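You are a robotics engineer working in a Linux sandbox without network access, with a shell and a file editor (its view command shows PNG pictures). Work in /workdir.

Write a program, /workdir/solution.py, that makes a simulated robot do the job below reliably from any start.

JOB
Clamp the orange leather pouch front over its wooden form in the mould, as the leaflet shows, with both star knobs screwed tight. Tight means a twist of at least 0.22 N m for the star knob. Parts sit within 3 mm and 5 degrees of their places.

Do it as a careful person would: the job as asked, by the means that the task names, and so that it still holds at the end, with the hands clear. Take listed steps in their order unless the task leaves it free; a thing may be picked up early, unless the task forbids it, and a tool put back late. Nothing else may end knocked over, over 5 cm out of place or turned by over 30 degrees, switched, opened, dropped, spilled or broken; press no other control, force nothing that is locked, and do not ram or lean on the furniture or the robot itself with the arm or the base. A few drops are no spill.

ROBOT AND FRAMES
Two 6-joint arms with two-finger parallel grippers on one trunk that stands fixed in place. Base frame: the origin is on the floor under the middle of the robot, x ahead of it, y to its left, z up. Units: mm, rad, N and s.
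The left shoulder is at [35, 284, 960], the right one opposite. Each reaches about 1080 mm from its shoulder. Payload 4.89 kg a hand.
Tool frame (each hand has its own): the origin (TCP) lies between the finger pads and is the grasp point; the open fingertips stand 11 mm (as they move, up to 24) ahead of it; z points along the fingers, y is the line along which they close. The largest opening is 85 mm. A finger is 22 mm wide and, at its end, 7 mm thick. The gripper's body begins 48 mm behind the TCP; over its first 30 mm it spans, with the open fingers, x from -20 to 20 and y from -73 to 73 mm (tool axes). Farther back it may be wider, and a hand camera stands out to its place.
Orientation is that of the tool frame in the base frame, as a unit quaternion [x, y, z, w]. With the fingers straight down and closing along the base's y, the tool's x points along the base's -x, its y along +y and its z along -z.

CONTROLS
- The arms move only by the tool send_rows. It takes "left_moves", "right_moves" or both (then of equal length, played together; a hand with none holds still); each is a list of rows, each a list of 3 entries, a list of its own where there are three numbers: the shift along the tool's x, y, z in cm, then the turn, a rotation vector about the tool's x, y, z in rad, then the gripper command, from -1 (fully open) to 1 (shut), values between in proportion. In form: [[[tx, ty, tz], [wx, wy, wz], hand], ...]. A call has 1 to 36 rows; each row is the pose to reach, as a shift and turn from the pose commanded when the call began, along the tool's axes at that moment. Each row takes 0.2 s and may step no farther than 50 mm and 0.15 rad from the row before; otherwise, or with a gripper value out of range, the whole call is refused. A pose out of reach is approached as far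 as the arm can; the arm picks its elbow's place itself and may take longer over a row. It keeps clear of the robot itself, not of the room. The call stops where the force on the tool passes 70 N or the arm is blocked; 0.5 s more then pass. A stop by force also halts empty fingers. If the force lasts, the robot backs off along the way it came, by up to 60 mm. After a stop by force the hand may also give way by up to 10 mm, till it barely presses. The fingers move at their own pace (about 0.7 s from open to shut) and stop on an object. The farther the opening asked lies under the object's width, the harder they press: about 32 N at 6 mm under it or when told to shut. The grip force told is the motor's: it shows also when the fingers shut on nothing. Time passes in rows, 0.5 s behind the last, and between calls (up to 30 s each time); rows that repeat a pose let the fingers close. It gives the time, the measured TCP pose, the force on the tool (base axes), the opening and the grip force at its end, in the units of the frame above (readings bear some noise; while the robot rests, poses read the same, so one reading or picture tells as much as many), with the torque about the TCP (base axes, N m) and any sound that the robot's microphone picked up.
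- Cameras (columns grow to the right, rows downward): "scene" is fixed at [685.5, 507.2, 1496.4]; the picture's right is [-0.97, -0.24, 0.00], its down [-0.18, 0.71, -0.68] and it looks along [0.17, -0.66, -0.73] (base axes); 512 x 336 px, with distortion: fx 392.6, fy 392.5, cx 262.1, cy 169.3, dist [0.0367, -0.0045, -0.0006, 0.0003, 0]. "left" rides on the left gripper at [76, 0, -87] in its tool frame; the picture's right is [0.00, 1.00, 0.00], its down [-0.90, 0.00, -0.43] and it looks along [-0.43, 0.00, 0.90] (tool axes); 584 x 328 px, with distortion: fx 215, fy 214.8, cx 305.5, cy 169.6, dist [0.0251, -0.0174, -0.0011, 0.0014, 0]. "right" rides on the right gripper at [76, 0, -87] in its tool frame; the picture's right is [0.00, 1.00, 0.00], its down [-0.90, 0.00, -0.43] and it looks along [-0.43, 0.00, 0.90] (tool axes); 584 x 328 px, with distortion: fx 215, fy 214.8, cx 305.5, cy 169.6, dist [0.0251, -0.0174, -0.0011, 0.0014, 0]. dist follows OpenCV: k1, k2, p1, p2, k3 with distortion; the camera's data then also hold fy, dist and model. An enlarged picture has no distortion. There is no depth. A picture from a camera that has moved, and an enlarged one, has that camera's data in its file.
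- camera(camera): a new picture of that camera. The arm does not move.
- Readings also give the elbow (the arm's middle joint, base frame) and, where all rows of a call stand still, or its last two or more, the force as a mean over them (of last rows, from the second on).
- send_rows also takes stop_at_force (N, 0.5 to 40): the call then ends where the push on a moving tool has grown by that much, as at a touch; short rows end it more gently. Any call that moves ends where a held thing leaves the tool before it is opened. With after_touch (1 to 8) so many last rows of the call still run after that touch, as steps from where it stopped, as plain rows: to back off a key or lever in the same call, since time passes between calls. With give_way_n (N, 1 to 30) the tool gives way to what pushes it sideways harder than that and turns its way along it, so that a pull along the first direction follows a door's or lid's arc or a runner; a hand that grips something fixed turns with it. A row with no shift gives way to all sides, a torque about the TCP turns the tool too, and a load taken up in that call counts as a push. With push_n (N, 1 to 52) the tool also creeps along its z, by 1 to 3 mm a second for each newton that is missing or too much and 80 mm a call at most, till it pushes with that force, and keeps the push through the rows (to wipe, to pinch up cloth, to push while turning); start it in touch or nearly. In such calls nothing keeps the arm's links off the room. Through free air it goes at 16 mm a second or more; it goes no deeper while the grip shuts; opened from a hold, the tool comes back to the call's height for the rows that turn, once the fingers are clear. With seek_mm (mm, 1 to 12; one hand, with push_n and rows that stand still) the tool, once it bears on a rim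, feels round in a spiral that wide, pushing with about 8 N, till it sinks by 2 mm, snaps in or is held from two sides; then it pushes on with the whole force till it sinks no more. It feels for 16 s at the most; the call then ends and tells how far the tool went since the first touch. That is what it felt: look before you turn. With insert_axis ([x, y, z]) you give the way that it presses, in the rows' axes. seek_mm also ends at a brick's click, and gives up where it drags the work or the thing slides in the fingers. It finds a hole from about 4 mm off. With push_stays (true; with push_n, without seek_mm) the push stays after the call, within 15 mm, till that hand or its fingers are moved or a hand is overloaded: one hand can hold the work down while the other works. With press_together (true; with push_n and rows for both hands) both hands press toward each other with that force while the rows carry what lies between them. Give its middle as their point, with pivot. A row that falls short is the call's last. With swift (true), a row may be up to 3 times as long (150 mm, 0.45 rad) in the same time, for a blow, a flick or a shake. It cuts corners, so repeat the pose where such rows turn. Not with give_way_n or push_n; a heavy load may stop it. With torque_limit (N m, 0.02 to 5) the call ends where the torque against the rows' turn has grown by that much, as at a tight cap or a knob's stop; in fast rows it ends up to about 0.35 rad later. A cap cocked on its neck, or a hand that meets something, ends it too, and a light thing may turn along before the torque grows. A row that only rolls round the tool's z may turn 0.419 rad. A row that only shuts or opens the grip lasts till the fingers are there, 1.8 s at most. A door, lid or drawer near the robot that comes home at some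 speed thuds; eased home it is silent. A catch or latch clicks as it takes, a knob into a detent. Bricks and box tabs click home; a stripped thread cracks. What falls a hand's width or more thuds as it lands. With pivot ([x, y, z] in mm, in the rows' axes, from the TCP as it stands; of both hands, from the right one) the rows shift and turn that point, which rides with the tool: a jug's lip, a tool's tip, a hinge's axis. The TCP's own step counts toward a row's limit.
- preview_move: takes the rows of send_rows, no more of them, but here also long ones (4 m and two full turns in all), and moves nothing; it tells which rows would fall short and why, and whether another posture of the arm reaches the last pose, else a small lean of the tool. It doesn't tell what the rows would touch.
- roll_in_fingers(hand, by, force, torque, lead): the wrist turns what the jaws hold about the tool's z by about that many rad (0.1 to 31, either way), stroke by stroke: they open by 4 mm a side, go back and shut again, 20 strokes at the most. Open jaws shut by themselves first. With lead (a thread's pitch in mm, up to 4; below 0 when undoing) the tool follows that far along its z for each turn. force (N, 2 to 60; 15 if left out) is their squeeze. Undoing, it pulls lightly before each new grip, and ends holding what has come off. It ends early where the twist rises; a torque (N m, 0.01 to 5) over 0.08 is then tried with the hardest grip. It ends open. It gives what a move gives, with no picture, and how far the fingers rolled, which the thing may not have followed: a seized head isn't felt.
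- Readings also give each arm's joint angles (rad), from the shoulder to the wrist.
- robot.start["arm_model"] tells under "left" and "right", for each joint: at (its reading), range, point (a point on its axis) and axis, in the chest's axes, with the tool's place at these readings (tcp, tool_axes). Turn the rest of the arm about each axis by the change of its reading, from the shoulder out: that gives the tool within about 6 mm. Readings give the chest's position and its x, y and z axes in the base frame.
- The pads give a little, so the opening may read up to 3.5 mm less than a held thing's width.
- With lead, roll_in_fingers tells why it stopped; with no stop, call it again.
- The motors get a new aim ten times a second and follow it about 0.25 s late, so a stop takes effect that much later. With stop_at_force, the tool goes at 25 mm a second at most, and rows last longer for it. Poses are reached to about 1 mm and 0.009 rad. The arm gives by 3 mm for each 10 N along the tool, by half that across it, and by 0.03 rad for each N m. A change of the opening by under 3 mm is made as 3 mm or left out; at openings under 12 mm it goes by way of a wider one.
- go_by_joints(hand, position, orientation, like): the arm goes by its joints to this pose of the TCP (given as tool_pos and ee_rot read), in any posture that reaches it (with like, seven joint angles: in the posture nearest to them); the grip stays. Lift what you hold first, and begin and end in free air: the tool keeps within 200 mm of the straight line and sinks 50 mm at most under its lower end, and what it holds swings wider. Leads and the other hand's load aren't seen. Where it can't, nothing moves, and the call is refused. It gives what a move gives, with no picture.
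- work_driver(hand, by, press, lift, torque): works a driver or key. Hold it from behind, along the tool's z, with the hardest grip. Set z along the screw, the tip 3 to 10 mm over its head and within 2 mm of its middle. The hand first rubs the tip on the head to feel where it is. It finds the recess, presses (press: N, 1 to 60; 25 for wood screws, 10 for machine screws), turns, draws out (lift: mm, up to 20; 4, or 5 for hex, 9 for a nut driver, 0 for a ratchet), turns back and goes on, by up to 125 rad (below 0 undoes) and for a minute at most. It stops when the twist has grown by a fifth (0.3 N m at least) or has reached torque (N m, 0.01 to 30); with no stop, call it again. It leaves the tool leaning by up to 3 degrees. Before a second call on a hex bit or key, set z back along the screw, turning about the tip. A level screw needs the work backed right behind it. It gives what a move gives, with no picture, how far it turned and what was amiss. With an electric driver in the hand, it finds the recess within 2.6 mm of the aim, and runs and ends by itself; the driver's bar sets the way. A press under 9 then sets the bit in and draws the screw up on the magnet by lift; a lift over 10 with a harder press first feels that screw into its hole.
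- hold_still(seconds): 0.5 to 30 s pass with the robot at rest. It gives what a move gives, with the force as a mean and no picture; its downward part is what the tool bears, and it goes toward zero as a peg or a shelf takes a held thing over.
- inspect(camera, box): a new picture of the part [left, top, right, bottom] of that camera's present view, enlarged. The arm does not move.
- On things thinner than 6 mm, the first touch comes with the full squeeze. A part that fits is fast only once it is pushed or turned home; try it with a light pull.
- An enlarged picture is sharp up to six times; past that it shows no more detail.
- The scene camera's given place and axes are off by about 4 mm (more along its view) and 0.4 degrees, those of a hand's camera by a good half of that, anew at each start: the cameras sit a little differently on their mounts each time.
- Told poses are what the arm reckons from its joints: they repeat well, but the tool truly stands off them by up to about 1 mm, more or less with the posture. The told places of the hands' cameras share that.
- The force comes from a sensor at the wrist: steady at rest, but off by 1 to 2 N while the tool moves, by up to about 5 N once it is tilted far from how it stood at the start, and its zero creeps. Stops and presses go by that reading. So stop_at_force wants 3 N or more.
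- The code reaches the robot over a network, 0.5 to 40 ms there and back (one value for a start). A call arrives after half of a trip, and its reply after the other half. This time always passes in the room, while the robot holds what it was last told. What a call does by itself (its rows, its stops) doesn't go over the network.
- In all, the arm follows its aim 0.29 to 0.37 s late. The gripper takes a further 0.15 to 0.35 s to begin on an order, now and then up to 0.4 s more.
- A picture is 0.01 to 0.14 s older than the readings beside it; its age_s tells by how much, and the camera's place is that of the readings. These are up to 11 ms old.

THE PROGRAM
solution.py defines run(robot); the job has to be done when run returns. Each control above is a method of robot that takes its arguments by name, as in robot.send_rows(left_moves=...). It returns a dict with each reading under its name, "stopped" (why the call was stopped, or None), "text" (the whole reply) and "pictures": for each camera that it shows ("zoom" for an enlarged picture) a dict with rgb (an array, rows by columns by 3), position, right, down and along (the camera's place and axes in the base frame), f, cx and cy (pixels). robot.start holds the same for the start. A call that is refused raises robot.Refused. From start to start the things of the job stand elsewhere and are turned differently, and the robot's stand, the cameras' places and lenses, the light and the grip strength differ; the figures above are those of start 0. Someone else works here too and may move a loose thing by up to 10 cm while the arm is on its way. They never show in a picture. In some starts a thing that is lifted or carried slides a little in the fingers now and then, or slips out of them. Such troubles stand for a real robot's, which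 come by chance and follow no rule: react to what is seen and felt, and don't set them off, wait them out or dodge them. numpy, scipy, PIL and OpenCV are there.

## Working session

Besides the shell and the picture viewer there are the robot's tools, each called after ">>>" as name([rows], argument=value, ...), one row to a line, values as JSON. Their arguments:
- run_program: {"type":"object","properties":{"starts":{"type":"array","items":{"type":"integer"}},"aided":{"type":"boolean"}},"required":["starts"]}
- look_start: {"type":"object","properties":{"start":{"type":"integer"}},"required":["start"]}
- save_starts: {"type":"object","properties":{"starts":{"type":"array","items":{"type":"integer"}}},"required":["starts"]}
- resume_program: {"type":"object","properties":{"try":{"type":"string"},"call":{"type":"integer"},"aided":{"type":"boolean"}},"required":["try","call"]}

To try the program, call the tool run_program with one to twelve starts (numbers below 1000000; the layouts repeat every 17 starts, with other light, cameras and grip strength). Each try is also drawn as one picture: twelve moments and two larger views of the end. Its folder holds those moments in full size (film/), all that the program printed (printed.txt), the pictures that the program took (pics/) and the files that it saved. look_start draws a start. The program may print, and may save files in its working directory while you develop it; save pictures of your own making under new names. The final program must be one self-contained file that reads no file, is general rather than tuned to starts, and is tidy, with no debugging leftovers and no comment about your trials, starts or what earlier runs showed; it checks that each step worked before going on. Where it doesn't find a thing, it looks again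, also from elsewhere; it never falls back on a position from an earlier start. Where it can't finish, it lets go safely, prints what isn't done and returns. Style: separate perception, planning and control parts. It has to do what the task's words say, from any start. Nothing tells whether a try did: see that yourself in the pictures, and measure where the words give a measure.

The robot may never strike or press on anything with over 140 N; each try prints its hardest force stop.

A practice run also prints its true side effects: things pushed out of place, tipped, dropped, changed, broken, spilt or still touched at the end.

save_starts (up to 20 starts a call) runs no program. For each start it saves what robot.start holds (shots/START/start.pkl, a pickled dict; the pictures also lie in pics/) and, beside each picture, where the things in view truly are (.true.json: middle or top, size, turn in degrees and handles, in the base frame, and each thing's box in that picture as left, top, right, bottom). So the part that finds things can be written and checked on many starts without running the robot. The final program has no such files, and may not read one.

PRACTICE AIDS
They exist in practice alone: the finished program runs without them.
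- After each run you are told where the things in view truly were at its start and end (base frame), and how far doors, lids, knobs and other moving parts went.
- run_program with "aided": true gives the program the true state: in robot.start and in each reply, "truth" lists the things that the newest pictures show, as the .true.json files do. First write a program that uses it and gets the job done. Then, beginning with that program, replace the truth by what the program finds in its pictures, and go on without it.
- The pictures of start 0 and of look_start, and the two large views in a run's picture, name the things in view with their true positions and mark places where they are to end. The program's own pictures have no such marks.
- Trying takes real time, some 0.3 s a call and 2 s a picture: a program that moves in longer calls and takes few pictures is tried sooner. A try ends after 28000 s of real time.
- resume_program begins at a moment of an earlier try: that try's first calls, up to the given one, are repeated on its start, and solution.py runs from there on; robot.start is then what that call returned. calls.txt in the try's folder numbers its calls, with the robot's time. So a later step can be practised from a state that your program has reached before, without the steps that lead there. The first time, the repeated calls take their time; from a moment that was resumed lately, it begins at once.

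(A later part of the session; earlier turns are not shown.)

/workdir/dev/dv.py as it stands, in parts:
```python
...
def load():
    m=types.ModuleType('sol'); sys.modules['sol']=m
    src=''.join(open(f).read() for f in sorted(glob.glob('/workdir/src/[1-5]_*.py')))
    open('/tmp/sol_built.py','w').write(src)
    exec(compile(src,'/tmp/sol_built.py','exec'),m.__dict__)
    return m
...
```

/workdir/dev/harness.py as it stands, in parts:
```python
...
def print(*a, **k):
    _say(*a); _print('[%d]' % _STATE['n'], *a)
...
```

```bash
cd /workdir; for s in 36 45 53; do echo == $s; grep -E "roll_in|knob .* in tool|RECHECKS" runs/021_start$s/log.txt | tail -34 | sed -E 's/roll_in_fingers //; s/fingers rolled: //; s/stopped: the twist at the wrist rose to the torque asked for/TIGHT/' | cut -c1-170; done
```

```text
== 36
[185  513.3]   knob (786.2 -49.0 786.1 yaw 139.2 tilt 0.2) in tool [ 0.4 -0.3 37.4]
[186  568.5]    ~ right [785.8, -48.3, 821.8] F [-1.1, -0.9, -0.1] T [0.13, -0.14, 0.0] gap 55.1 ['9.983', 'strokes: 6', 'TIGHT']
[187  568.5]   knob (785.9 -48.9 784.2 yaw 140.7 tilt 0.2) in tool [ 0.2 -0.3 37.8]
[196  580.8]   knob (743.4 -219.7 786.2 yaw -33.1 tilt 0.1) in tool [ 0.1  0.3 36.9]
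[197  637.2]    ~ right [743.2, -219.2, 821.9] F [-1.2, -1.1, -0.1] T [0.15, -0.15, -0.01] gap 54.4 ['7.871', 'strokes: 6', 'TIGHT']
[198  637.2]   knob (743.4 -219.2 784.3 yaw -6.3 tilt 0.0) in tool [-0.2 -0.1 37.5]
[207  649.7]   knob (785.9 -48.5 784.2 yaw 140.7 tilt 0.2) in tool [-0.4 -0.1 35.9]
[208  726.6]    ~ right [785.0, -48.1, 819.9] F [-0.5, -0.5, -0.3] T [0.07, -0.07, -0.01] gap 54.4 ['7.383', 'strokes: 8', 'TIGHT']
[209  726.6]   knob (785.1 -48.8 784.6 yaw 141.1 tilt 0.1) in tool [ 0.8 -0.1 35.6]
[209  726.6] RECHECKS
[211  728.5]   knob (784.9 -48.4 784.5 yaw 141.0 tilt 0.1) in tool [ 0.8 -0.3 35.6]
[212  743.1]    ~ right [785.2, -48.1, 819.7] F [-0.8, -0.3, -0.4] T [0.05, -0.11, -0.01] gap 55.1 ['0.0', 'strokes: 2', 'TIGHT']
[213  743.1]   knob (784.7 -48.6 784.3 yaw 141.0 tilt 0.1) in tool [ 0.7 -0.1 35.5]
[215  745.5]   knob (784.6 -48.5 784.5 yaw 141.2 tilt 0.2) in tool [ 0.7  0.1 35.4]
[216  760.8]    ~ right [785.4, -48.4, 819.6] F [-0.8, 0.1, 0.1] T [-0.03, -0.1, -0.01] gap 54.4 ['0.349', 'strokes: 2', 'TIGHT']
[217  760.8]   knob (784.7 -48.5 784.5 yaw 141.2 tilt 0.2) in tool [ 0.2 -0.1 35.4]
[219  763.4]   knob (784.7 -48.2 784.4 yaw 141.3 tilt 0.1) in tool [ 0.2 -0.1 35.4]
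[220  777.7]    ~ right [785.4, -48.4, 819.4] F [-1.0, -0.7, 0.1] T [0.09, -0.15, -0.01] gap 54.4 ['0.0', 'strokes: 2', 'TIGHT']
[221  777.7]   knob (784.8 -48.3 784.5 yaw 141.3 tilt 0.1) in tool [ 0.2 -0.1 35.3]
[223  779.5]   knob (784.7 -48.5 784.4 yaw 141.3 tilt 0.1) in tool [ 0.3 -0.1 35.2]
[224  793.5]    ~ right [785.3, -48.5, 819.4] F [-1.0, -1.1, -0.2] T [0.15, -0.12, -0.01] gap 54.4 ['0.122', 'strokes: 2', 'TIGHT']
[225  793.5]   knob (784.5 -48.2 784.3 yaw 141.4 tilt 0.2) in tool [ 0.1 -0.1 35.2]
[227  795.7]   knob (784.4 -48.5 784.5 yaw 141.3 tilt 0.1) in tool [ 0.2 -0.1 35.1]
[228  810.9]    ~ right [785.1, -48.4, 819.5] F [-0.9, -1.0, -0.1] T [0.15, -0.13, 0.0] gap 55.1 ['0.0', 'strokes: 2', 'TIGHT']
[229  810.9]   knob (784.5 -48.3 784.4 yaw 141.3 tilt 0.1) in tool [ 0.2 -0.1 35.2]
[231  813.3]   knob (784.6 -48.4 784.4 yaw 141.3 tilt 0.1) in tool [ 0.3 -0.1 35. ]
[232  874.9]    ~ right [786.5, -48.9, 819.2] F [-1.0, -0.4, 0.4] T [0.06, -0.13, -0.01] gap 55.1 ['9.215', 'strokes: 7']
[233  874.9]   knob (785.3 -48.3 784.4 yaw 141.2 tilt 0.1) in tool [ 1.3 -0.1 35. ]
[236  879.0]   knob (785.4 -48.2 784.3 yaw 141.0 tilt 0.1) in tool [-0.3  0.  36.6]
[237  892.8]    ~ right [785.2, -48.5, 820.6] F [-1.1, -1.3, -0.2] T [0.18, -0.15, -0.01] gap 54.4 ['0.0', 'strokes: 2', 'TIGHT']
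[238  892.8]   knob (785.3 -48.3 784.1 yaw 141.1 tilt 0.1) in tool [-0.3 -0.1 36.7]
[240  894.5]   knob (785.4 -48.3 784.1 yaw 141.0 tilt 0.1) in tool [-0.3 -0.2 36.6]
[241  933.4]    ~ right [785.0, -48.3, 820.2] F [-1.0, -0.7, 0.0] T [0.09, -0.12, -0.02] gap 54.7 ['2.653', 'strokes: 5', 'TIGHT']
[242  933.4]   knob (784.9 -47.9 784.0 yaw 141.6 tilt 0.2) in tool [-0.3 -0.2 36.2]
== 45
[178  521.1]   knob (701.3 -36.0 786.7 yaw 73.1 tilt 0.0) in tool [ 0.2 -0.  36.8]
[179  563.5]    ~ right [702.2, -36.7, 823.1] F [-0.6, -0.1, -0.7] T [0.03, -0.09, 0.01] gap 55.2 ['5.62', 'strokes: 4', 'TIGHT']
[180  563.5]   knob (701.0 -36.2 785.8 yaw 65.5 tilt 0.1) in tool [ 1.   0.2 37.5]
[190  577.4]   knob (861.3 -108.9 786.7 yaw 54.1 tilt 0.1) in tool [-0.   0.2 36.1]
[191  608.5]    ~ right [861.4, -109.3, 822.3] F [-1.1, 0.0, -0.1] T [0.02, -0.15, 0.01] gap 55.2 ['4.241', 'strokes: 4', 'TIGHT']
[192  608.5]   knob (861.3 -108.9 785.8 yaw 35.7 tilt 0.0) in tool [ 0.1 -0.1 36.5]
[201  620.9]   knob (701.3 -36.1 785.8 yaw 65.7 tilt 0.1) in tool [-0.1 -0.5 35.7]
[202  634.7]    ~ right [701.2, -36.0, 821.3] F [-1.0, -0.8, -0.4] T [0.12, -0.15, 0.02] gap 54.5 ['0.0', 'strokes: 2', 'TIGHT']
[203  634.7]   knob (700.9 -36.2 785.9 yaw 65.8 tilt 0.1) in tool [-0.2 -0.  35.5]
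[203  634.7] RECHECKS
[205  636.9]   knob (701.1 -36.2 785.8 yaw 65.6 tilt 0.0) in tool [-0.3 -0.2 35.7]
[206  651.7]    ~ right [701.1, -35.9, 821.3] F [-1.4, -0.1, 0.6] T [0.03, -0.2, 0.0] gap 55.2 ['0.0', 'strokes: 2', 'TIGHT']
[207  651.7]   knob (701.1 -36.1 786.0 yaw 65.7 tilt 0.0) in tool [-0.5 -0.1 35.6]
[209  654.1]   knob (701.1 -36.3 785.8 yaw 66.0 tilt 0.1) in tool [-0.5 -0.3 35.7]
[210  692.9]    ~ right [701.0, -36.7, 821.2] F [-1.0, -0.6, -1.1] T [0.1, -0.14, -0.01] gap 55.2 ['1.326', 'strokes: 4', 'TIGHT']
[211  692.9]   knob (701.4 -36.4 785.9 yaw 65.8 tilt 0.0) in tool [-0.2  0.  35.7]
[213  695.4]   knob (701.3 -36.3 785.9 yaw 66.0 tilt 0.0) in tool [-0.3  0.2 35.8]
[214  724.6]    ~ right [701.3, -36.2, 821.2] F [-1.3, -0.9, -0.5] T [0.12, -0.18, 0.01] gap 54.5 ['2.635', 'strokes: 4', 'TIGHT']
[215  724.6]   knob (701.2 -36.6 785.9 yaw 65.8 tilt 0.1) in tool [ 0.5 -0.  35.6]
[217  726.7]   knob (701.1 -36.4 785.7 yaw 65.9 tilt 0.1) in tool [ 0.4 -0.1 35.7]
[218  741.1]    ~ right [701.4, -36.3, 821.2] F [-1.3, 0.4, 0.3] T [-0.05, -0.18, -0.01] gap 54.5 ['0.122', 'strokes: 2', 'TIGHT']
[219  741.1]   knob (700.8 -36.5 785.8 yaw 66.1 tilt 0.1) in tool [ 0.6 -0.  35.6]
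[221  743.2]   knob (701.0 -36.4 785.9 yaw 65.8 tilt 0.1) in tool [ 0.5  0.1 35.7]
[222  798.6]    ~ right [701.7, -36.9, 822.0] F [-2.0, -0.2, 0.6] T [0.04, -0.29, -0.02] gap 55.2 ['4.73', 'strokes: 7', 'TIGHT']
[223  798.6]   knob (700.6 -36.3 785.7 yaw 65.8 tilt 0.1) in tool [ 1.2 -0.  36.2]
[226  802.5]   knob (700.7 -36.3 785.6 yaw 65.8 tilt 0.1) in tool [-0.3  0.2 36.5]
[227  856.3]    ~ right [700.6, -36.1, 822.4] F [-1.0, -0.7, -0.6] T [0.11, -0.15, -0.01] gap 54.7 ['5.079', 'strokes: 7', 'TIGHT']
[228  856.3]   knob (700.4 -36.1 785.8 yaw 65.9 tilt 0.0) in tool [ 0.   0.  36.6]
[230  858.6]   knob (700.5 -36.3 785.6 yaw 65.7 tilt 0.1) in tool [ 0.   0.1 36.9]
[231  928.7]    ~ right [700.9, -35.6, 822.6] F [-1.4, -0.3, -0.1] T [0.07, -0.21, -0.01] gap 53.6 ['8.971', 'strokes: 7', 'TIGHT']
[232  928.7]   knob (700.4 -35.8 785.9 yaw 65.6 tilt 0.0) in tool [ 0.2 -0.  37. ]
[234  930.8]   knob (700.4 -35.6 785.9 yaw 65.3 tilt 0.0) in tool [ 0.1 -0.1 37.1]
[235  982.9]    ~ right [700.5, -35.7, 822.8] F [-1.2, -0.6, -0.2] T [0.07, -0.18, -0.01] gap 54.7 ['2.67', 'strokes: 6', 'TIGHT']
[236  982.9]   knob (700.1 -35.8 785.9 yaw 65.6 tilt 0.1) in tool [-0.  -0.1 37.2]
== 53
[178  564.3]   knob (787.0 -49.4 786.2 yaw 104.0 tilt 0.1) in tool [ 0.5  0.2 39.6]
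[180  598.2]    ~ right [786.7, -49.5, 821.6] F [0.8, -0.1, -0.1] T [0.03, 0.09, -0.01] gap 55.3 ['4.259', 'strokes: 4', 'TIGHT']
[181  598.2]   knob (786.7 -49.4 785.4 yaw 99.4 tilt 0.1) in tool [ 1.   0.1 36.2]
[190  610.4]   knob (743.7 -219.9 785.1 yaw 112.5 tilt 0.0) in tool [ 0.4  0.3 36.6]
[191  625.0]    ~ right [743.2, -219.7, 822.0] F [0.5, -0.4, -0.5] T [0.06, 0.05, -0.01] gap 55.3 ['0.279', 'strokes: 2', 'TIGHT']
[192  625.0]   knob (743.5 -219.7 785.4 yaw 112.5 tilt 0.1) in tool [ 0.4  0.  36.6]
[201  637.3]   knob (786.4 -49.2 785.7 yaw 99.3 tilt 0.1) in tool [ 0.8  0.2 35.9]
[202  651.0]    ~ right [786.2, -49.8, 821.8] F [0.6, -0.9, -0.3] T [0.14, 0.07, 0.01] gap 55.3 ['0.0', 'strokes: 2', 'TIGHT']
[203  651.0]   knob (786.6 -49.1 785.8 yaw 96.6 tilt 0.1) in tool [ 1.  0. 36.]
[204  652.5] RECHECKS
[206  654.3]   knob (786.6 -49.4 785.5 yaw 96.6 tilt 0.1) in tool [ 0.1 -0.4 36. ]
[207  669.4]    ~ right [786.4, -49.1, 822.2] F [0.4, -0.3, -0.1] T [0.06, 0.04, -0.01] gap 55.3 ['0.279', 'strokes: 2', 'TIGHT']
[208  669.4]   knob (786.7 -49.1 785.7 yaw 93.6 tilt 0.1) in tool [ 0.1  0.1 36.2]
[210  671.8]   knob (786.2 -49.2 785.6 yaw 93.9 tilt 0.0) in tool [ 0.1  0.  36.3]
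[211  688.5]    ~ right [786.4, -49.6, 822.3] F [0.4, -0.8, -0.1] T [0.11, 0.04, -0.01] gap 55.3 ['0.96', 'strokes: 2', 'TIGHT']
[212  688.5]   knob (786.3 -49.2 785.8 yaw 90.3 tilt 0.0) in tool [ 0.6  0.  36.4]
[214  690.0]   knob (786.3 -49.2 785.8 yaw 90.3 tilt 0.0) in tool [ 0.6  0.  36.3]
[215  703.6]    ~ right [786.2, -49.6, 822.2] F [0.2, -0.3, -0.2] T [0.05, 0.0, 0.01] gap 54.1 ['0.017', 'strokes: 2', 'TIGHT']
[216  703.6]   knob (786.1 -49.1 785.7 yaw 86.1 tilt 0.1) in tool [ 0.7  0.  36.4]
[219  706.8]   knob (786.2 -49.1 785.6 yaw 86.1 tilt 0.1) in tool [-0.6 -0.1 36.5]
[220  720.7]    ~ right [785.9, -48.0, 822.3] F [0.3, -0.3, -0.4] T [0.04, 0.05, -0.01] gap 55.3 ['0.157', 'strokes: 2', 'TIGHT']
[221  720.7]   knob (785.8 -49.0 785.7 yaw 81.8 tilt 0.1) in tool [-0.7 -0.  36.6]
[223  722.6]   knob (785.9 -49.1 785.5 yaw 81.6 tilt 0.1) in tool [-0.7 -0.3 36.7]
[224  737.4]    ~ right [785.9, -48.2, 822.4] F [0.4, -0.2, -0.7] T [0.03, 0.05, -0.01] gap 55.3 ['0.279', 'strokes: 2', 'TIGHT']
[225  737.4]   knob (785.8 -48.9 785.5 yaw 78.3 tilt 0.1) in tool [-0.6 -0.  36.7]
[227  739.7]   knob (786.2 -49.1 785.3 yaw 78.6 tilt 0.1) in tool [-0.7 -0.3 37.2]
[228  811.8]    ~ right [785.4, -48.6, 821.7] F [0.3, -0.4, -0.2] T [0.05, 0.03, -0.01] gap 54.7 ['9.721', 'strokes: 7']
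[229  811.8]   knob (785.5 -48.7 785.4 yaw 107.3 tilt 0.1) in tool [-0.2  0.1 36.1]
[231  813.5]   knob (785.6 -48.9 785.3 yaw 107.2 tilt 0.1) in tool [-0.1  0.1 36.3]
[232  827.1]    ~ right [785.4, -48.4, 821.9] F [1.0, -0.4, -1.0] T [0.06, 0.13, 0.0] gap 54.4 ['0.017', 'strokes: 2', 'TIGHT']
[233  827.1]   knob (785.4 -48.8 785.4 yaw 107.1 tilt 0.1) in tool [-0.3  0.1 36.3]
[235  828.8]   knob (785.2 -48.7 785.4 yaw 107.0 tilt 0.1) in tool [-0.2 -0.  36.3]
[236  842.6]    ~ right [785.4, -48.6, 822.0] F [1.0, 0.0, -0.8] T [0.0, 0.12, -0.02] gap 54.4 ['0.157', 'strokes: 2', 'TIGHT']
[237  842.6]   knob (785.4 -48.7 785.2 yaw 107.0 tilt 0.1) in tool [-0.   0.  36.4]
```

```bash
cd /workdir; cat > dev/grip.py <<'E'
import pickle,sys,glob,numpy as np
for d in sorted(glob.glob('/workdir/runs/%s_*'%sys.argv[1])):
    L=pickle.load(open(d+'/rec.pkl','rb'))['log']
    g={'left':[], 'right':[]}
    hands=set()
    for n,kw,r in L:
        if isinstance(r,dict):
            for s in g:
                if s+'_grasp_force' in r: g[s].append(r[s+'_grasp_force'])
        if n=='roll_in_fingers': hands.add(kw['hand'])
    print(d[-12:], {s:max(v) for s,v in g.items()}, hands)
E
python3 dev/grip.py 021; python3 - <<'E'
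import pickle
L=pickle.load(open('/workdir/runs/021_start36/rec.pkl','rb'))['log']
for i,(n,kw,r) in enumerate(L):
    if n=='roll_in_fingers' and i>200: print(i,kw,r['clock'],r['text'][-420:].replace('\n',' | ') if i in (208,233,234) else '', r[kw['hand']+'_joint angles'][6])
E
```

```text
/021_start36 {'left': 23.4, 'right': 23.6} {'right'}
/021_start45 {'left': 23.6, 'right': 23.7} {'right'}
/021_start46 {'left': 43.4, 'right': 43.1} {'left', 'right'}
/021_start47 {'left': 36.1, 'right': 36.7} {'left', 'right'}
/021_start48 {'left': 0.2, 'right': 30.3} {'right'}
/021_start49 {'left': 33.1, 'right': 33.2} {'right'}
/021_start50 {'left': 36.0, 'right': 36.3} {'right'}
/021_start51 {'left': 35.7, 'right': 36.2} {'right'}
/021_start52 {'left': 0.2, 'right': 42.3} {'right'}
/021_start53 {'left': 22.5, 'right': 22.2} {'right'}
/021_start54 {'left': 38.3, 'right': 38.6} {'right'}
/021_start55 {'left': 29.9, 'right': 30.3} {'left', 'right'}
208 {'hand': 'right', 'by': 12.566370614359172, 'force': 40.0, 'torque': 0.4, 'lead': 1.25} 726.6 t_mean force: [-0.69, -0.65, -0.22] | right_wrist_torque: [0.07, -0.07, -0.01] | right_finger_gap: 54.4 | right_grasp_force: 0.1 | right_joint angles: [0.309, 0.937, 0.0, 1.023, 1.953, 1.569, -2.395] | right_elbow: [384.0, -308.8, 1211.0] | chest position: [0.1, 0.1, 960.0] | chest axes: [[1.0, 0.0, 0.0], [0.0, 1.0, 0.0], [0.0, 0.0, 1.0]] | fingers rolled: 7.383 | strokes: 8 | stopped: the twist at the wrist rose to the torque asked for -2.395
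212 {'hand': 'right', 'by': 12.566370614359172, 'force': 40.0, 'torque': 0.4, 'lead': 1.25} 743.1  -1.878
216 {'hand': 'right', 'by': 12.566370614359172, 'force': 40.0, 'torque': 0.4, 'lead': 1.25} 760.8  -1.855
220 {'hand': 'right', 'by': 12.566370614359172, 'force': 40.0, 'torque': 0.4, 'lead': 1.25} 777.7  -1.356
224 {'hand': 'right', 'by': 12.566370614359172, 'force': 40.0, 'torque': 0.4, 'lead': 1.25} 793.5  -1.332
228 {'hand': 'right', 'by': 12.566370614359172, 'force': 40.0, 'torque': 0.4, 'lead': 1.25} 810.9  -1.351
232 {'hand': 'right', 'by': 12.566370614359172, 'force': 40.0, 'torque': 0.4, 'lead': 1.25} 874.9  0.703
237 {'hand': 'right', 'by': 12.566370614359172, 'force': 40.0, 'torque': 0.4, 'lead': 1.25} 892.8  0.218
241 {'hand': 'right', 'by': 12.566370614359172, 'force': 40.0, 'torque': 0.4, 'lead': 1.25} 933.4  -0.237
```

```bash
cd /workdir; show(){ awk -v a=$2 -v b=$3 '{n=substr($0,2,3)+0} n>=a && n<=b' runs/021_start$1/log.txt | cut -c1-230; }; echo 36; show 36 125 140; echo 48; show 48 12 66; echo 52; show 52 18 56
```

```text
36
[126  197.4]   felt False: part in base frame (0.1 0.3 42.2 yaw 0.2 tilt 0.2) F [-0.2  0.2 -0.6]
[131  204.0]   lying clamp frame guess (765.1 -133.8 772.6 yaw -104.2 tilt 0.0) -> (765.1 -134.1 773.0 yaw -104.2 tilt 0.0)
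[131  204.0] PLAN star knob right into_mould=True cost 0.03 grasp [-0.  0. 36.] lean 0.00 goal (743.5 -219.1 785.1 yaw 45.8 tilt 0.0)
[133  208.2]   mould False (765.1 -133.8 751.6 yaw -104.2 tilt 0.0)
[135  208.2]   mould True (765.1 -134.6 751.6 yaw -104.1 tilt 0.0)
[135  208.2] Setback: the mould is no longer where it was.
[135  208.2] PLAN star knob right into_mould=True cost 0.06 grasp [-0.  0. 36.] lean 0.00 goal (743.6 -219.9 785.1 yaw -14.1 tilt 0.0)
[137  210.3]   mould True (764.9 -134.6 751.6 yaw -104.3 tilt 0.0)
[139  212.8]   lying star knob guess (900.0 -339.8 750.4 yaw -29.7 tilt 0.0) -> (900.2 -338.3 751.6 yaw -30.0 tilt 0.0)
48
[ 12    4.2]   lying star knob guess (798.2 -425.4 751.2 yaw 0.0 tilt 0.0) -> (800.0 -425.1 751.2 yaw 31.5 tilt 0.0)
[ 12    4.2] PLAN form right into_mould=True cost 0.17 grasp [ 0. -0. 28.] lean 0.00 goal (776.3 -116.8 769.2 yaw -127.9 tilt 0.0)
[ 15   13.5]   mould True (777.7 -117.6 752.5 yaw -127.9 tilt 0.0)
[ 17   16.2]   lying form guess (672.8 81.1 752.3 yaw -88.1 tilt 0.0) -> (674.7 80.2 753.9 yaw -88.1 tilt 0.0)
[ 21   22.8]   held form tool-in-part [ 0.1  0.2 29.3] change [-0.  -0.6 -1.3] rot [-0.1 -0.4  0. ]
[ 24   27.1]   held form tool-in-part [ 0.1  0.  29.6] change [-0.1  0.3 -0.1] rot [0.1 0.1 0.1]
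[ 27   31.6]   held form tool-in-part [ 0.3 -0.  30. ] change [-0.3 -0.  -0.4] rot [-0.2  0.2 -0. ]
[ 29   36.4]   felt False: part in base frame (-0.2 -0.2 17.5 yaw -0.1 tilt 0.2) F [-1.7 -0.6  5.3]
[ 34   43.2]   lying form guess (777.7 -117.6 770.5 yaw -127.9 tilt 0.0) -> (778.2 -117.2 769.4 yaw -128.0 tilt 0.0)
[ 34   43.2] PLAN pouch front right into_mould=True cost 0.81 grasp [ 0. -0. 27.] lean 0.00 goal (777.7 -117.6 770.5 yaw -127.9 tilt 0.0)
[ 36   45.0]   mould True (777.3 -117.5 752.5 yaw -127.9 tilt 0.0)
[ 36   45.0]   lying form guess (777.3 -117.5 770.5 yaw -127.9 tilt 0.0) -> None
[ 36   45.0] Setback: the form does not sit in its place.
[ 41   51.7]   mould True (776.2 -116.8 751.2 yaw -127.9 tilt 0.0)
[ 42   51.7]   lying clamp frame guess (698.2 -392.9 751.2 yaw 90.0 tilt 0.0) -> (693.4 -388.6 762.7 yaw -88.1 tilt 0.0)
[ 43   51.7]   lying pouch front guess (790.7 89.6 751.2 yaw 85.0 tilt 0.0) -> (800.7 89.1 751.4 yaw 85.3 tilt 0.0)
[ 44   51.7]   lying form guess (788.2 -107.9 751.2 yaw 50.0 tilt 0.0) -> (776.7 -116.3 770.1 yaw -127.7 tilt 0.0)
[ 45   51.7]   lying star knob guess (798.2 -425.4 751.2 yaw 0.0 tilt 0.0) -> (800.2 -425.6 751.2 yaw 31.7 tilt 0.0)
[ 46   51.7]   lying star knob guess (795.7 -347.9 751.2 yaw 0.0 tilt 0.0) -> (797.7 -345.6 751.2 yaw 31.9 tilt 0.0)
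[ 46   51.7] PLAN pouch front left into_mould=True cost 0.81 grasp [ 0. -0. 27.] lean 0.00 goal (776.2 -116.8 769.2 yaw -127.9 tilt 0.0)
[ 49   60.7]   mould True (777.9 -117.5 752.2 yaw -128.0 tilt 0.0)
[ 49   60.7]   lying form guess (777.9 -117.5 770.2 yaw -128.0 tilt 0.0) -> (778.6 -116.9 769.5 yaw -128.1 tilt 0.0)
[ 51   66.2]   lying pouch front guess (800.7 89.1 751.4 yaw 85.3 tilt 0.0) -> (801.9 90.2 752.5 yaw 85.3 tilt 0.0)
[ 55   72.7]   held pouch front None
[ 55   72.7] Setback: the pouch front is not to be seen in the fingers.
[ 56   75.7] PLAN pouch front left into_mould=True cost 1.01 grasp [-0.  0. 27.] lean 0.00 goal (777.9 -117.5 770.2 yaw -128.0 tilt 0.0)
[ 59   79.6]   mould True (777.7 -115.0 751.9 yaw -128.0 tilt 0.0)
[ 59   79.6]   lying form guess (777.7 -115.0 769.9 yaw -128.0 tilt 0.0) -> (778.1 -116.0 769.4 yaw -128.0 tilt 0.0)
[ 62   88.3]   lying pouch front guess (801.9 90.2 752.5 yaw 85.3 tilt 0.0) -> None
[ 64   88.3]   lying pouch front guess (723.2 124.6 751.9 yaw 70.0 tilt 0.0) -> (714.1 129.5 752.3 yaw 80.0 tilt 0.0)
[ 64   88.3] Setback: the pouch front is no longer where it was.
[ 64   88.3] PLAN pouch front right into_mould=True cost 0.96 grasp [-0.  0. 27.] lean 0.00 goal (777.7 -115.0 769.9 yaw -128.0 tilt 0.0)
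52
[ 21   24.0]   held form tool-in-part [-0.3  0.5 28. ] change [ 0.5 -0.5 -0.7] rot [ 0.  -0.3  0.1]
[ 24   28.3]   held form tool-in-part [-0.4  0.1 28.2] change [ 0.   0.4 -0.1] rot [0.1 0.  0. ]
[ 27   32.9]   held form tool-in-part [-0.1  0.  28.5] change [-0.3  0.  -0.3] rot [-0.   0.2  0. ]
[ 29   37.9]    ~ send_rows right [828.8, -191.1, 799.1] F [0.0, 0.0, 0.4] T [-0.02, 0.04, 0.0] gap 44.4 ['stopped in row 13 (right hand): TOUCH']
[ 29   37.9]   felt True: part in base frame (-0.1 0.1 18.2 yaw 0.1 tilt 0.2) F [0.  0.  0.4]
[ 34   44.4]   lying form guess (828.7 -191.2 770.4 yaw -96.5 tilt 0.0) -> (829.5 -190.7 770.5 yaw -96.5 tilt 0.0)
[ 34   44.4] PLAN pouch front right into_mould=True cost 0.15 grasp [ 0. -0. 27.] lean 0.00 goal (828.7 -191.2 770.4 yaw -96.5 tilt 0.0)
[ 36   46.0]   mould True (828.7 -191.1 752.4 yaw -96.5 tilt 0.0)
[ 36   46.0]   lying form guess (828.7 -191.1 770.4 yaw -96.5 tilt 0.0) -> (827.3 -192.8 774.6 yaw -96.4 tilt 4.0)
[ 36   46.0] Setback: the form does not sit in its place.
[ 36   46.0] PLAN form right into_mould=False cost 4.14 grasp [ 0. -0. 28.] lean 0.07 goal (640.0 -40.0 752.4 yaw -90.0 tilt 0.0)
[ 38   50.5]   lying form guess (827.3 -192.8 774.6 yaw -96.4 tilt 4.0) -> (829.2 -190.2 770.3 yaw -96.4 tilt 0.0)
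[ 38   50.5] Setback: the form lies otherwise than it did.
[ 38   50.5] PLAN form right into_mould=False cost 4.03 grasp [-0.  0. 28.] lean 0.00 goal (640.0 -40.0 752.4 yaw -90.0 tilt 0.0)
[ 41   60.2]   lying form guess (829.2 -190.2 770.3 yaw -96.4 tilt 0.0) -> (828.0 -191.7 769.5 yaw -96.5 tilt 0.0)
[ 45   66.5]   held form tool-in-part [ 0.4 -0.2 26.8] change [-0.   0.3  0.9] rot [-0.2 -0.   0. ]
[ 47   69.6]   felt False: part in base frame (0.6 -0.3 18.0 yaw 0.1 tilt 0.2) F [0.4 0.1 0.3]
[ 48   72.3]   felt False: part in base frame (0.7 -0.4 47.8 yaw 0.1 tilt 0.2) F [ 0.1  0.1 -0.7]
[ 50   73.8]   held form tool-in-part [ 0.8 -0.  26.4] change [-0.4 -0.2  0.4] rot [0.1 0.1 0. ]
[ 52   76.5]   held form tool-in-part [ 0.9  0.1 26.1] change [-0.2 -0.1  0.3] rot [-0.   0.3 -0.2]
[ 54   83.2]    ~ send_rows right [640.7, -40.8, 779.0] F [-0.4, -0.2, 1.5] T [0.07, -0.01, 0.02] gap 44.9 ['stopped in row 23 (right hand): TOUCH']
[ 54   83.2]   felt True: part in base frame (-128.9 -204.1 0.5 yaw 6.4 tilt 0.1) F [-0.4 -0.2  1.5]
[ 56   86.8] PLAN form right into_mould=True cost 0.49 grasp [ 0. -0. 28.] lean 0.00 goal (828.7 -191.1 770.4 yaw -96.5 tilt 0.0)
```

```bash
cd /workdir/dev; cat t8.py | head -50; cat t6.py | head -60; cat rec.py | head -40
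```

```text
from rec import *
ims=[]
for a in sys.argv[1:]:
    run,n=a.split(':'); n=int(n); R,calls=loadrec(run)
    tag,k,cam,tool,things=[t for t in R['views'] if t[1]==n and t[0]=='lying'][0]
    v=View(getpic(calls,n),cam,tool,gap_at(calls,n)); part=NAMES[things[0][0]]; exp=things[0][1]; res=things[1][1]
    f1=fit_edges(v,part,exp,ON_KNOWN_LEVEL,v.gripper,6); f2=fit_edges(v,part,exp,LYING_FLAT,v.gripper,9); f3=fit_edges(v,part,f2.pose,LYING_ANYHOW,v.gripper,1.5)
    print(a,[ (round(f.support,2),pstr(inverse(exp)@f.pose)) for f in(f1,f2,f3)])
    for q in (f1.pose,res):
        im=overlay(v,[(part,q)],scale=4)
        px=v.project(apply(exp,part.corners))*4
        c=(px.min(0)+px.max(0))/2; h=np.ptp(px,axis=0).max()*0.6
        M=np.array([[300/h,0,300-c[0]*300/h],[0,300/h,300-c[1]*300/h]])
        ims.append(cv2.warpAffine(im,M,(600,600),flags=cv2.INTER_AREA))
mont(ims,'/tmp/o.png',4,0.8)
from rec import *
ims=[]
for a in sys.argv[1:]:
    run,n=a.split(':'); n=int(n); R,calls=loadrec(run)
    tag=[t[0] for t in R['views'] if t[1]==n][0]
    v,th=getview(R,calls,n); part,exp=th[0]
    fits=[]
    of=S.best_fit
    def bf(*a,**k):
        r=of(*a,**k); fits.append(r); return r
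    S.best_fit=bf; t=time.time()
    r=S.measure_lying(v,part,exp,751.5) if tag=='lying' else S.measure_held(v,part,inverse(v.tool)@exp); S.best_fit=of
    f=fits[-1]
    print(a,tag,pstr(exp),[round(f.support,2) for f in fits],pstr(f.pose),'inview %.2f col %.2f'%(f.in_view,S.colour_share(v,part,f.pose,v.gripper)),r is not None,'%.1fs'%(time.time()-t))
    v.image=np.clip((v.image/255)**0.55*255,0,255)
    im=overlay(v,[(part,f.pose)],scale=3)
    px=v.project(apply(exp,part.corners))*3
    c=(px.min(0)+px.max(0))/2; h=np.ptp(px,axis=0).max()*0.85
    M=np.array([[250/h,0,250-c[0]*250/h],[0,250/h,250-c[1]*250/h]])
    ims.append(cv2.warpAffine(cv2.GaussianBlur(im,(0,0),max(h/700,.1)),M,(500,500),flags=cv2.INTER_AREA))
mont(ims,'/tmp/o.png',4,1.0)
from dv import *
def loadrec(run):
    R=pickle.load(open(f'/workdir/runs/{run}/rec.pkl','rb'))
    calls=[c for c in R['log'] if not isinstance(c[2],str)]
    return R,calls
NAMES={p.name:p for p in (BASE,STUD,FORM,POUCH,FRAME,KNOB)}
def getpic(calls,n):
    p=dict(list(calls[n][2]['pictures'].values())[0]); p['rgb']=cv2.imdecode(p['rgb'],1); return p
def gap_at(calls,n):
    side=calls[n][1]['camera']
    for k in range(n,-1,-1):
        if side+'_finger_gap' in calls[k][2]: return calls[k][2][side+'_finger_gap']
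def getview(R,calls,n):
    for tag,k,cam,tool,things in R['views']:
        if k==n: return View(getpic(calls,n),cam,tool,gap_at(calls,n)),[(NAMES[a],b) for a,b in things]
    p=getpic(calls,n); side=calls[n][1]['camera']
    st=calls[0][2]; told=inverse(make_pose(st[side+'_tool_pos'],Rotation.from_quat(st[side+'_ee_rot']).as_matrix()))@camera_pose(st['pictures'][side])
    tool=camera_pose(p)@inverse(told); mount=told
    for tag,k,cam,t,things in R['views']:
        if calls[k][1].get('camera')==side: mount=inverse(t)@cam
    return View(p,tool@mount,tool,gap_at(calls,n)),[]
def show(run,ns,cols=2,scale=0.8,colours=False,out='/tmp/o.png'):
    R,calls=loadrec(run); ims=[]
    for n in ns:
        v,things=getview(R,calls,n)
        im=overlay(v,[(p,q,c) for (p,q),c in zip(things,((0,255,255),(255,0,255)))][(0 if len(things)<2 or things[1][1] is None else 1):])
        cv2.putText(im,str(n),(10,40),0,1.3,(255,255,0),3); ims.append(im)
        if colours: ims.append(cv2.resize(PAL[v.colours],None,fx=2,fy=2,interpolation=0))
    mont(ims,out,cols,scale)
if __name__=='__main__':
    a=sys.argv[1:]; col='-c' in a; a=[x for x in a if x!='-c']
    ns=[int(x) for x in a[1:]]
    k=len(ns)*(2 if col else 1)
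    show(a[0],ns,cols=1 if k==1 else 2 if k<=6 or col else 3,scale=0.7 if k<=6 else 0.5,colours=col)
```

```bash
cd /workdir/dev; python3 t6.py 021_start48:36 021_start52:36 021_start48:34 021_start52:34; cp /tmp/o.png /tmp/o1.png; python3 rec.py 021_start36 131 133 135 137; cp /tmp/o.png /tmp/o2.png;  python3 rec.py 021_start48 36 49 59 55
```

```text
021_start48:36 mould (777.72 -117.62 752.53 yaw -127.92 tilt 0.00) [0.8, 0.8] (777.26 -117.50 752.59 yaw -127.87 tilt 0.16) inview 1.00 col 0.81 True 1.0s
021_start52:36 mould (828.70 -191.23 752.38 yaw -96.53 tilt 0.00) [0.79, 0.79] (828.70 -191.14 752.35 yaw -96.53 tilt 0.17) inview 1.00 col 0.81 True 1.2s
021_start48:34 lying (777.72 -117.62 770.53 yaw -127.92 tilt 0.00) [0.84] (778.12 -117.31 769.74 yaw -127.89 tilt 0.02) inview 1.00 col 0.97 True 0.1s
021_start52:34 lying (828.70 -191.23 770.38 yaw -96.53 tilt 0.00) [1.0] (829.34 -190.81 770.73 yaw -96.43 tilt 0.03) inview 1.00 col 0.95 True 0.0s
```

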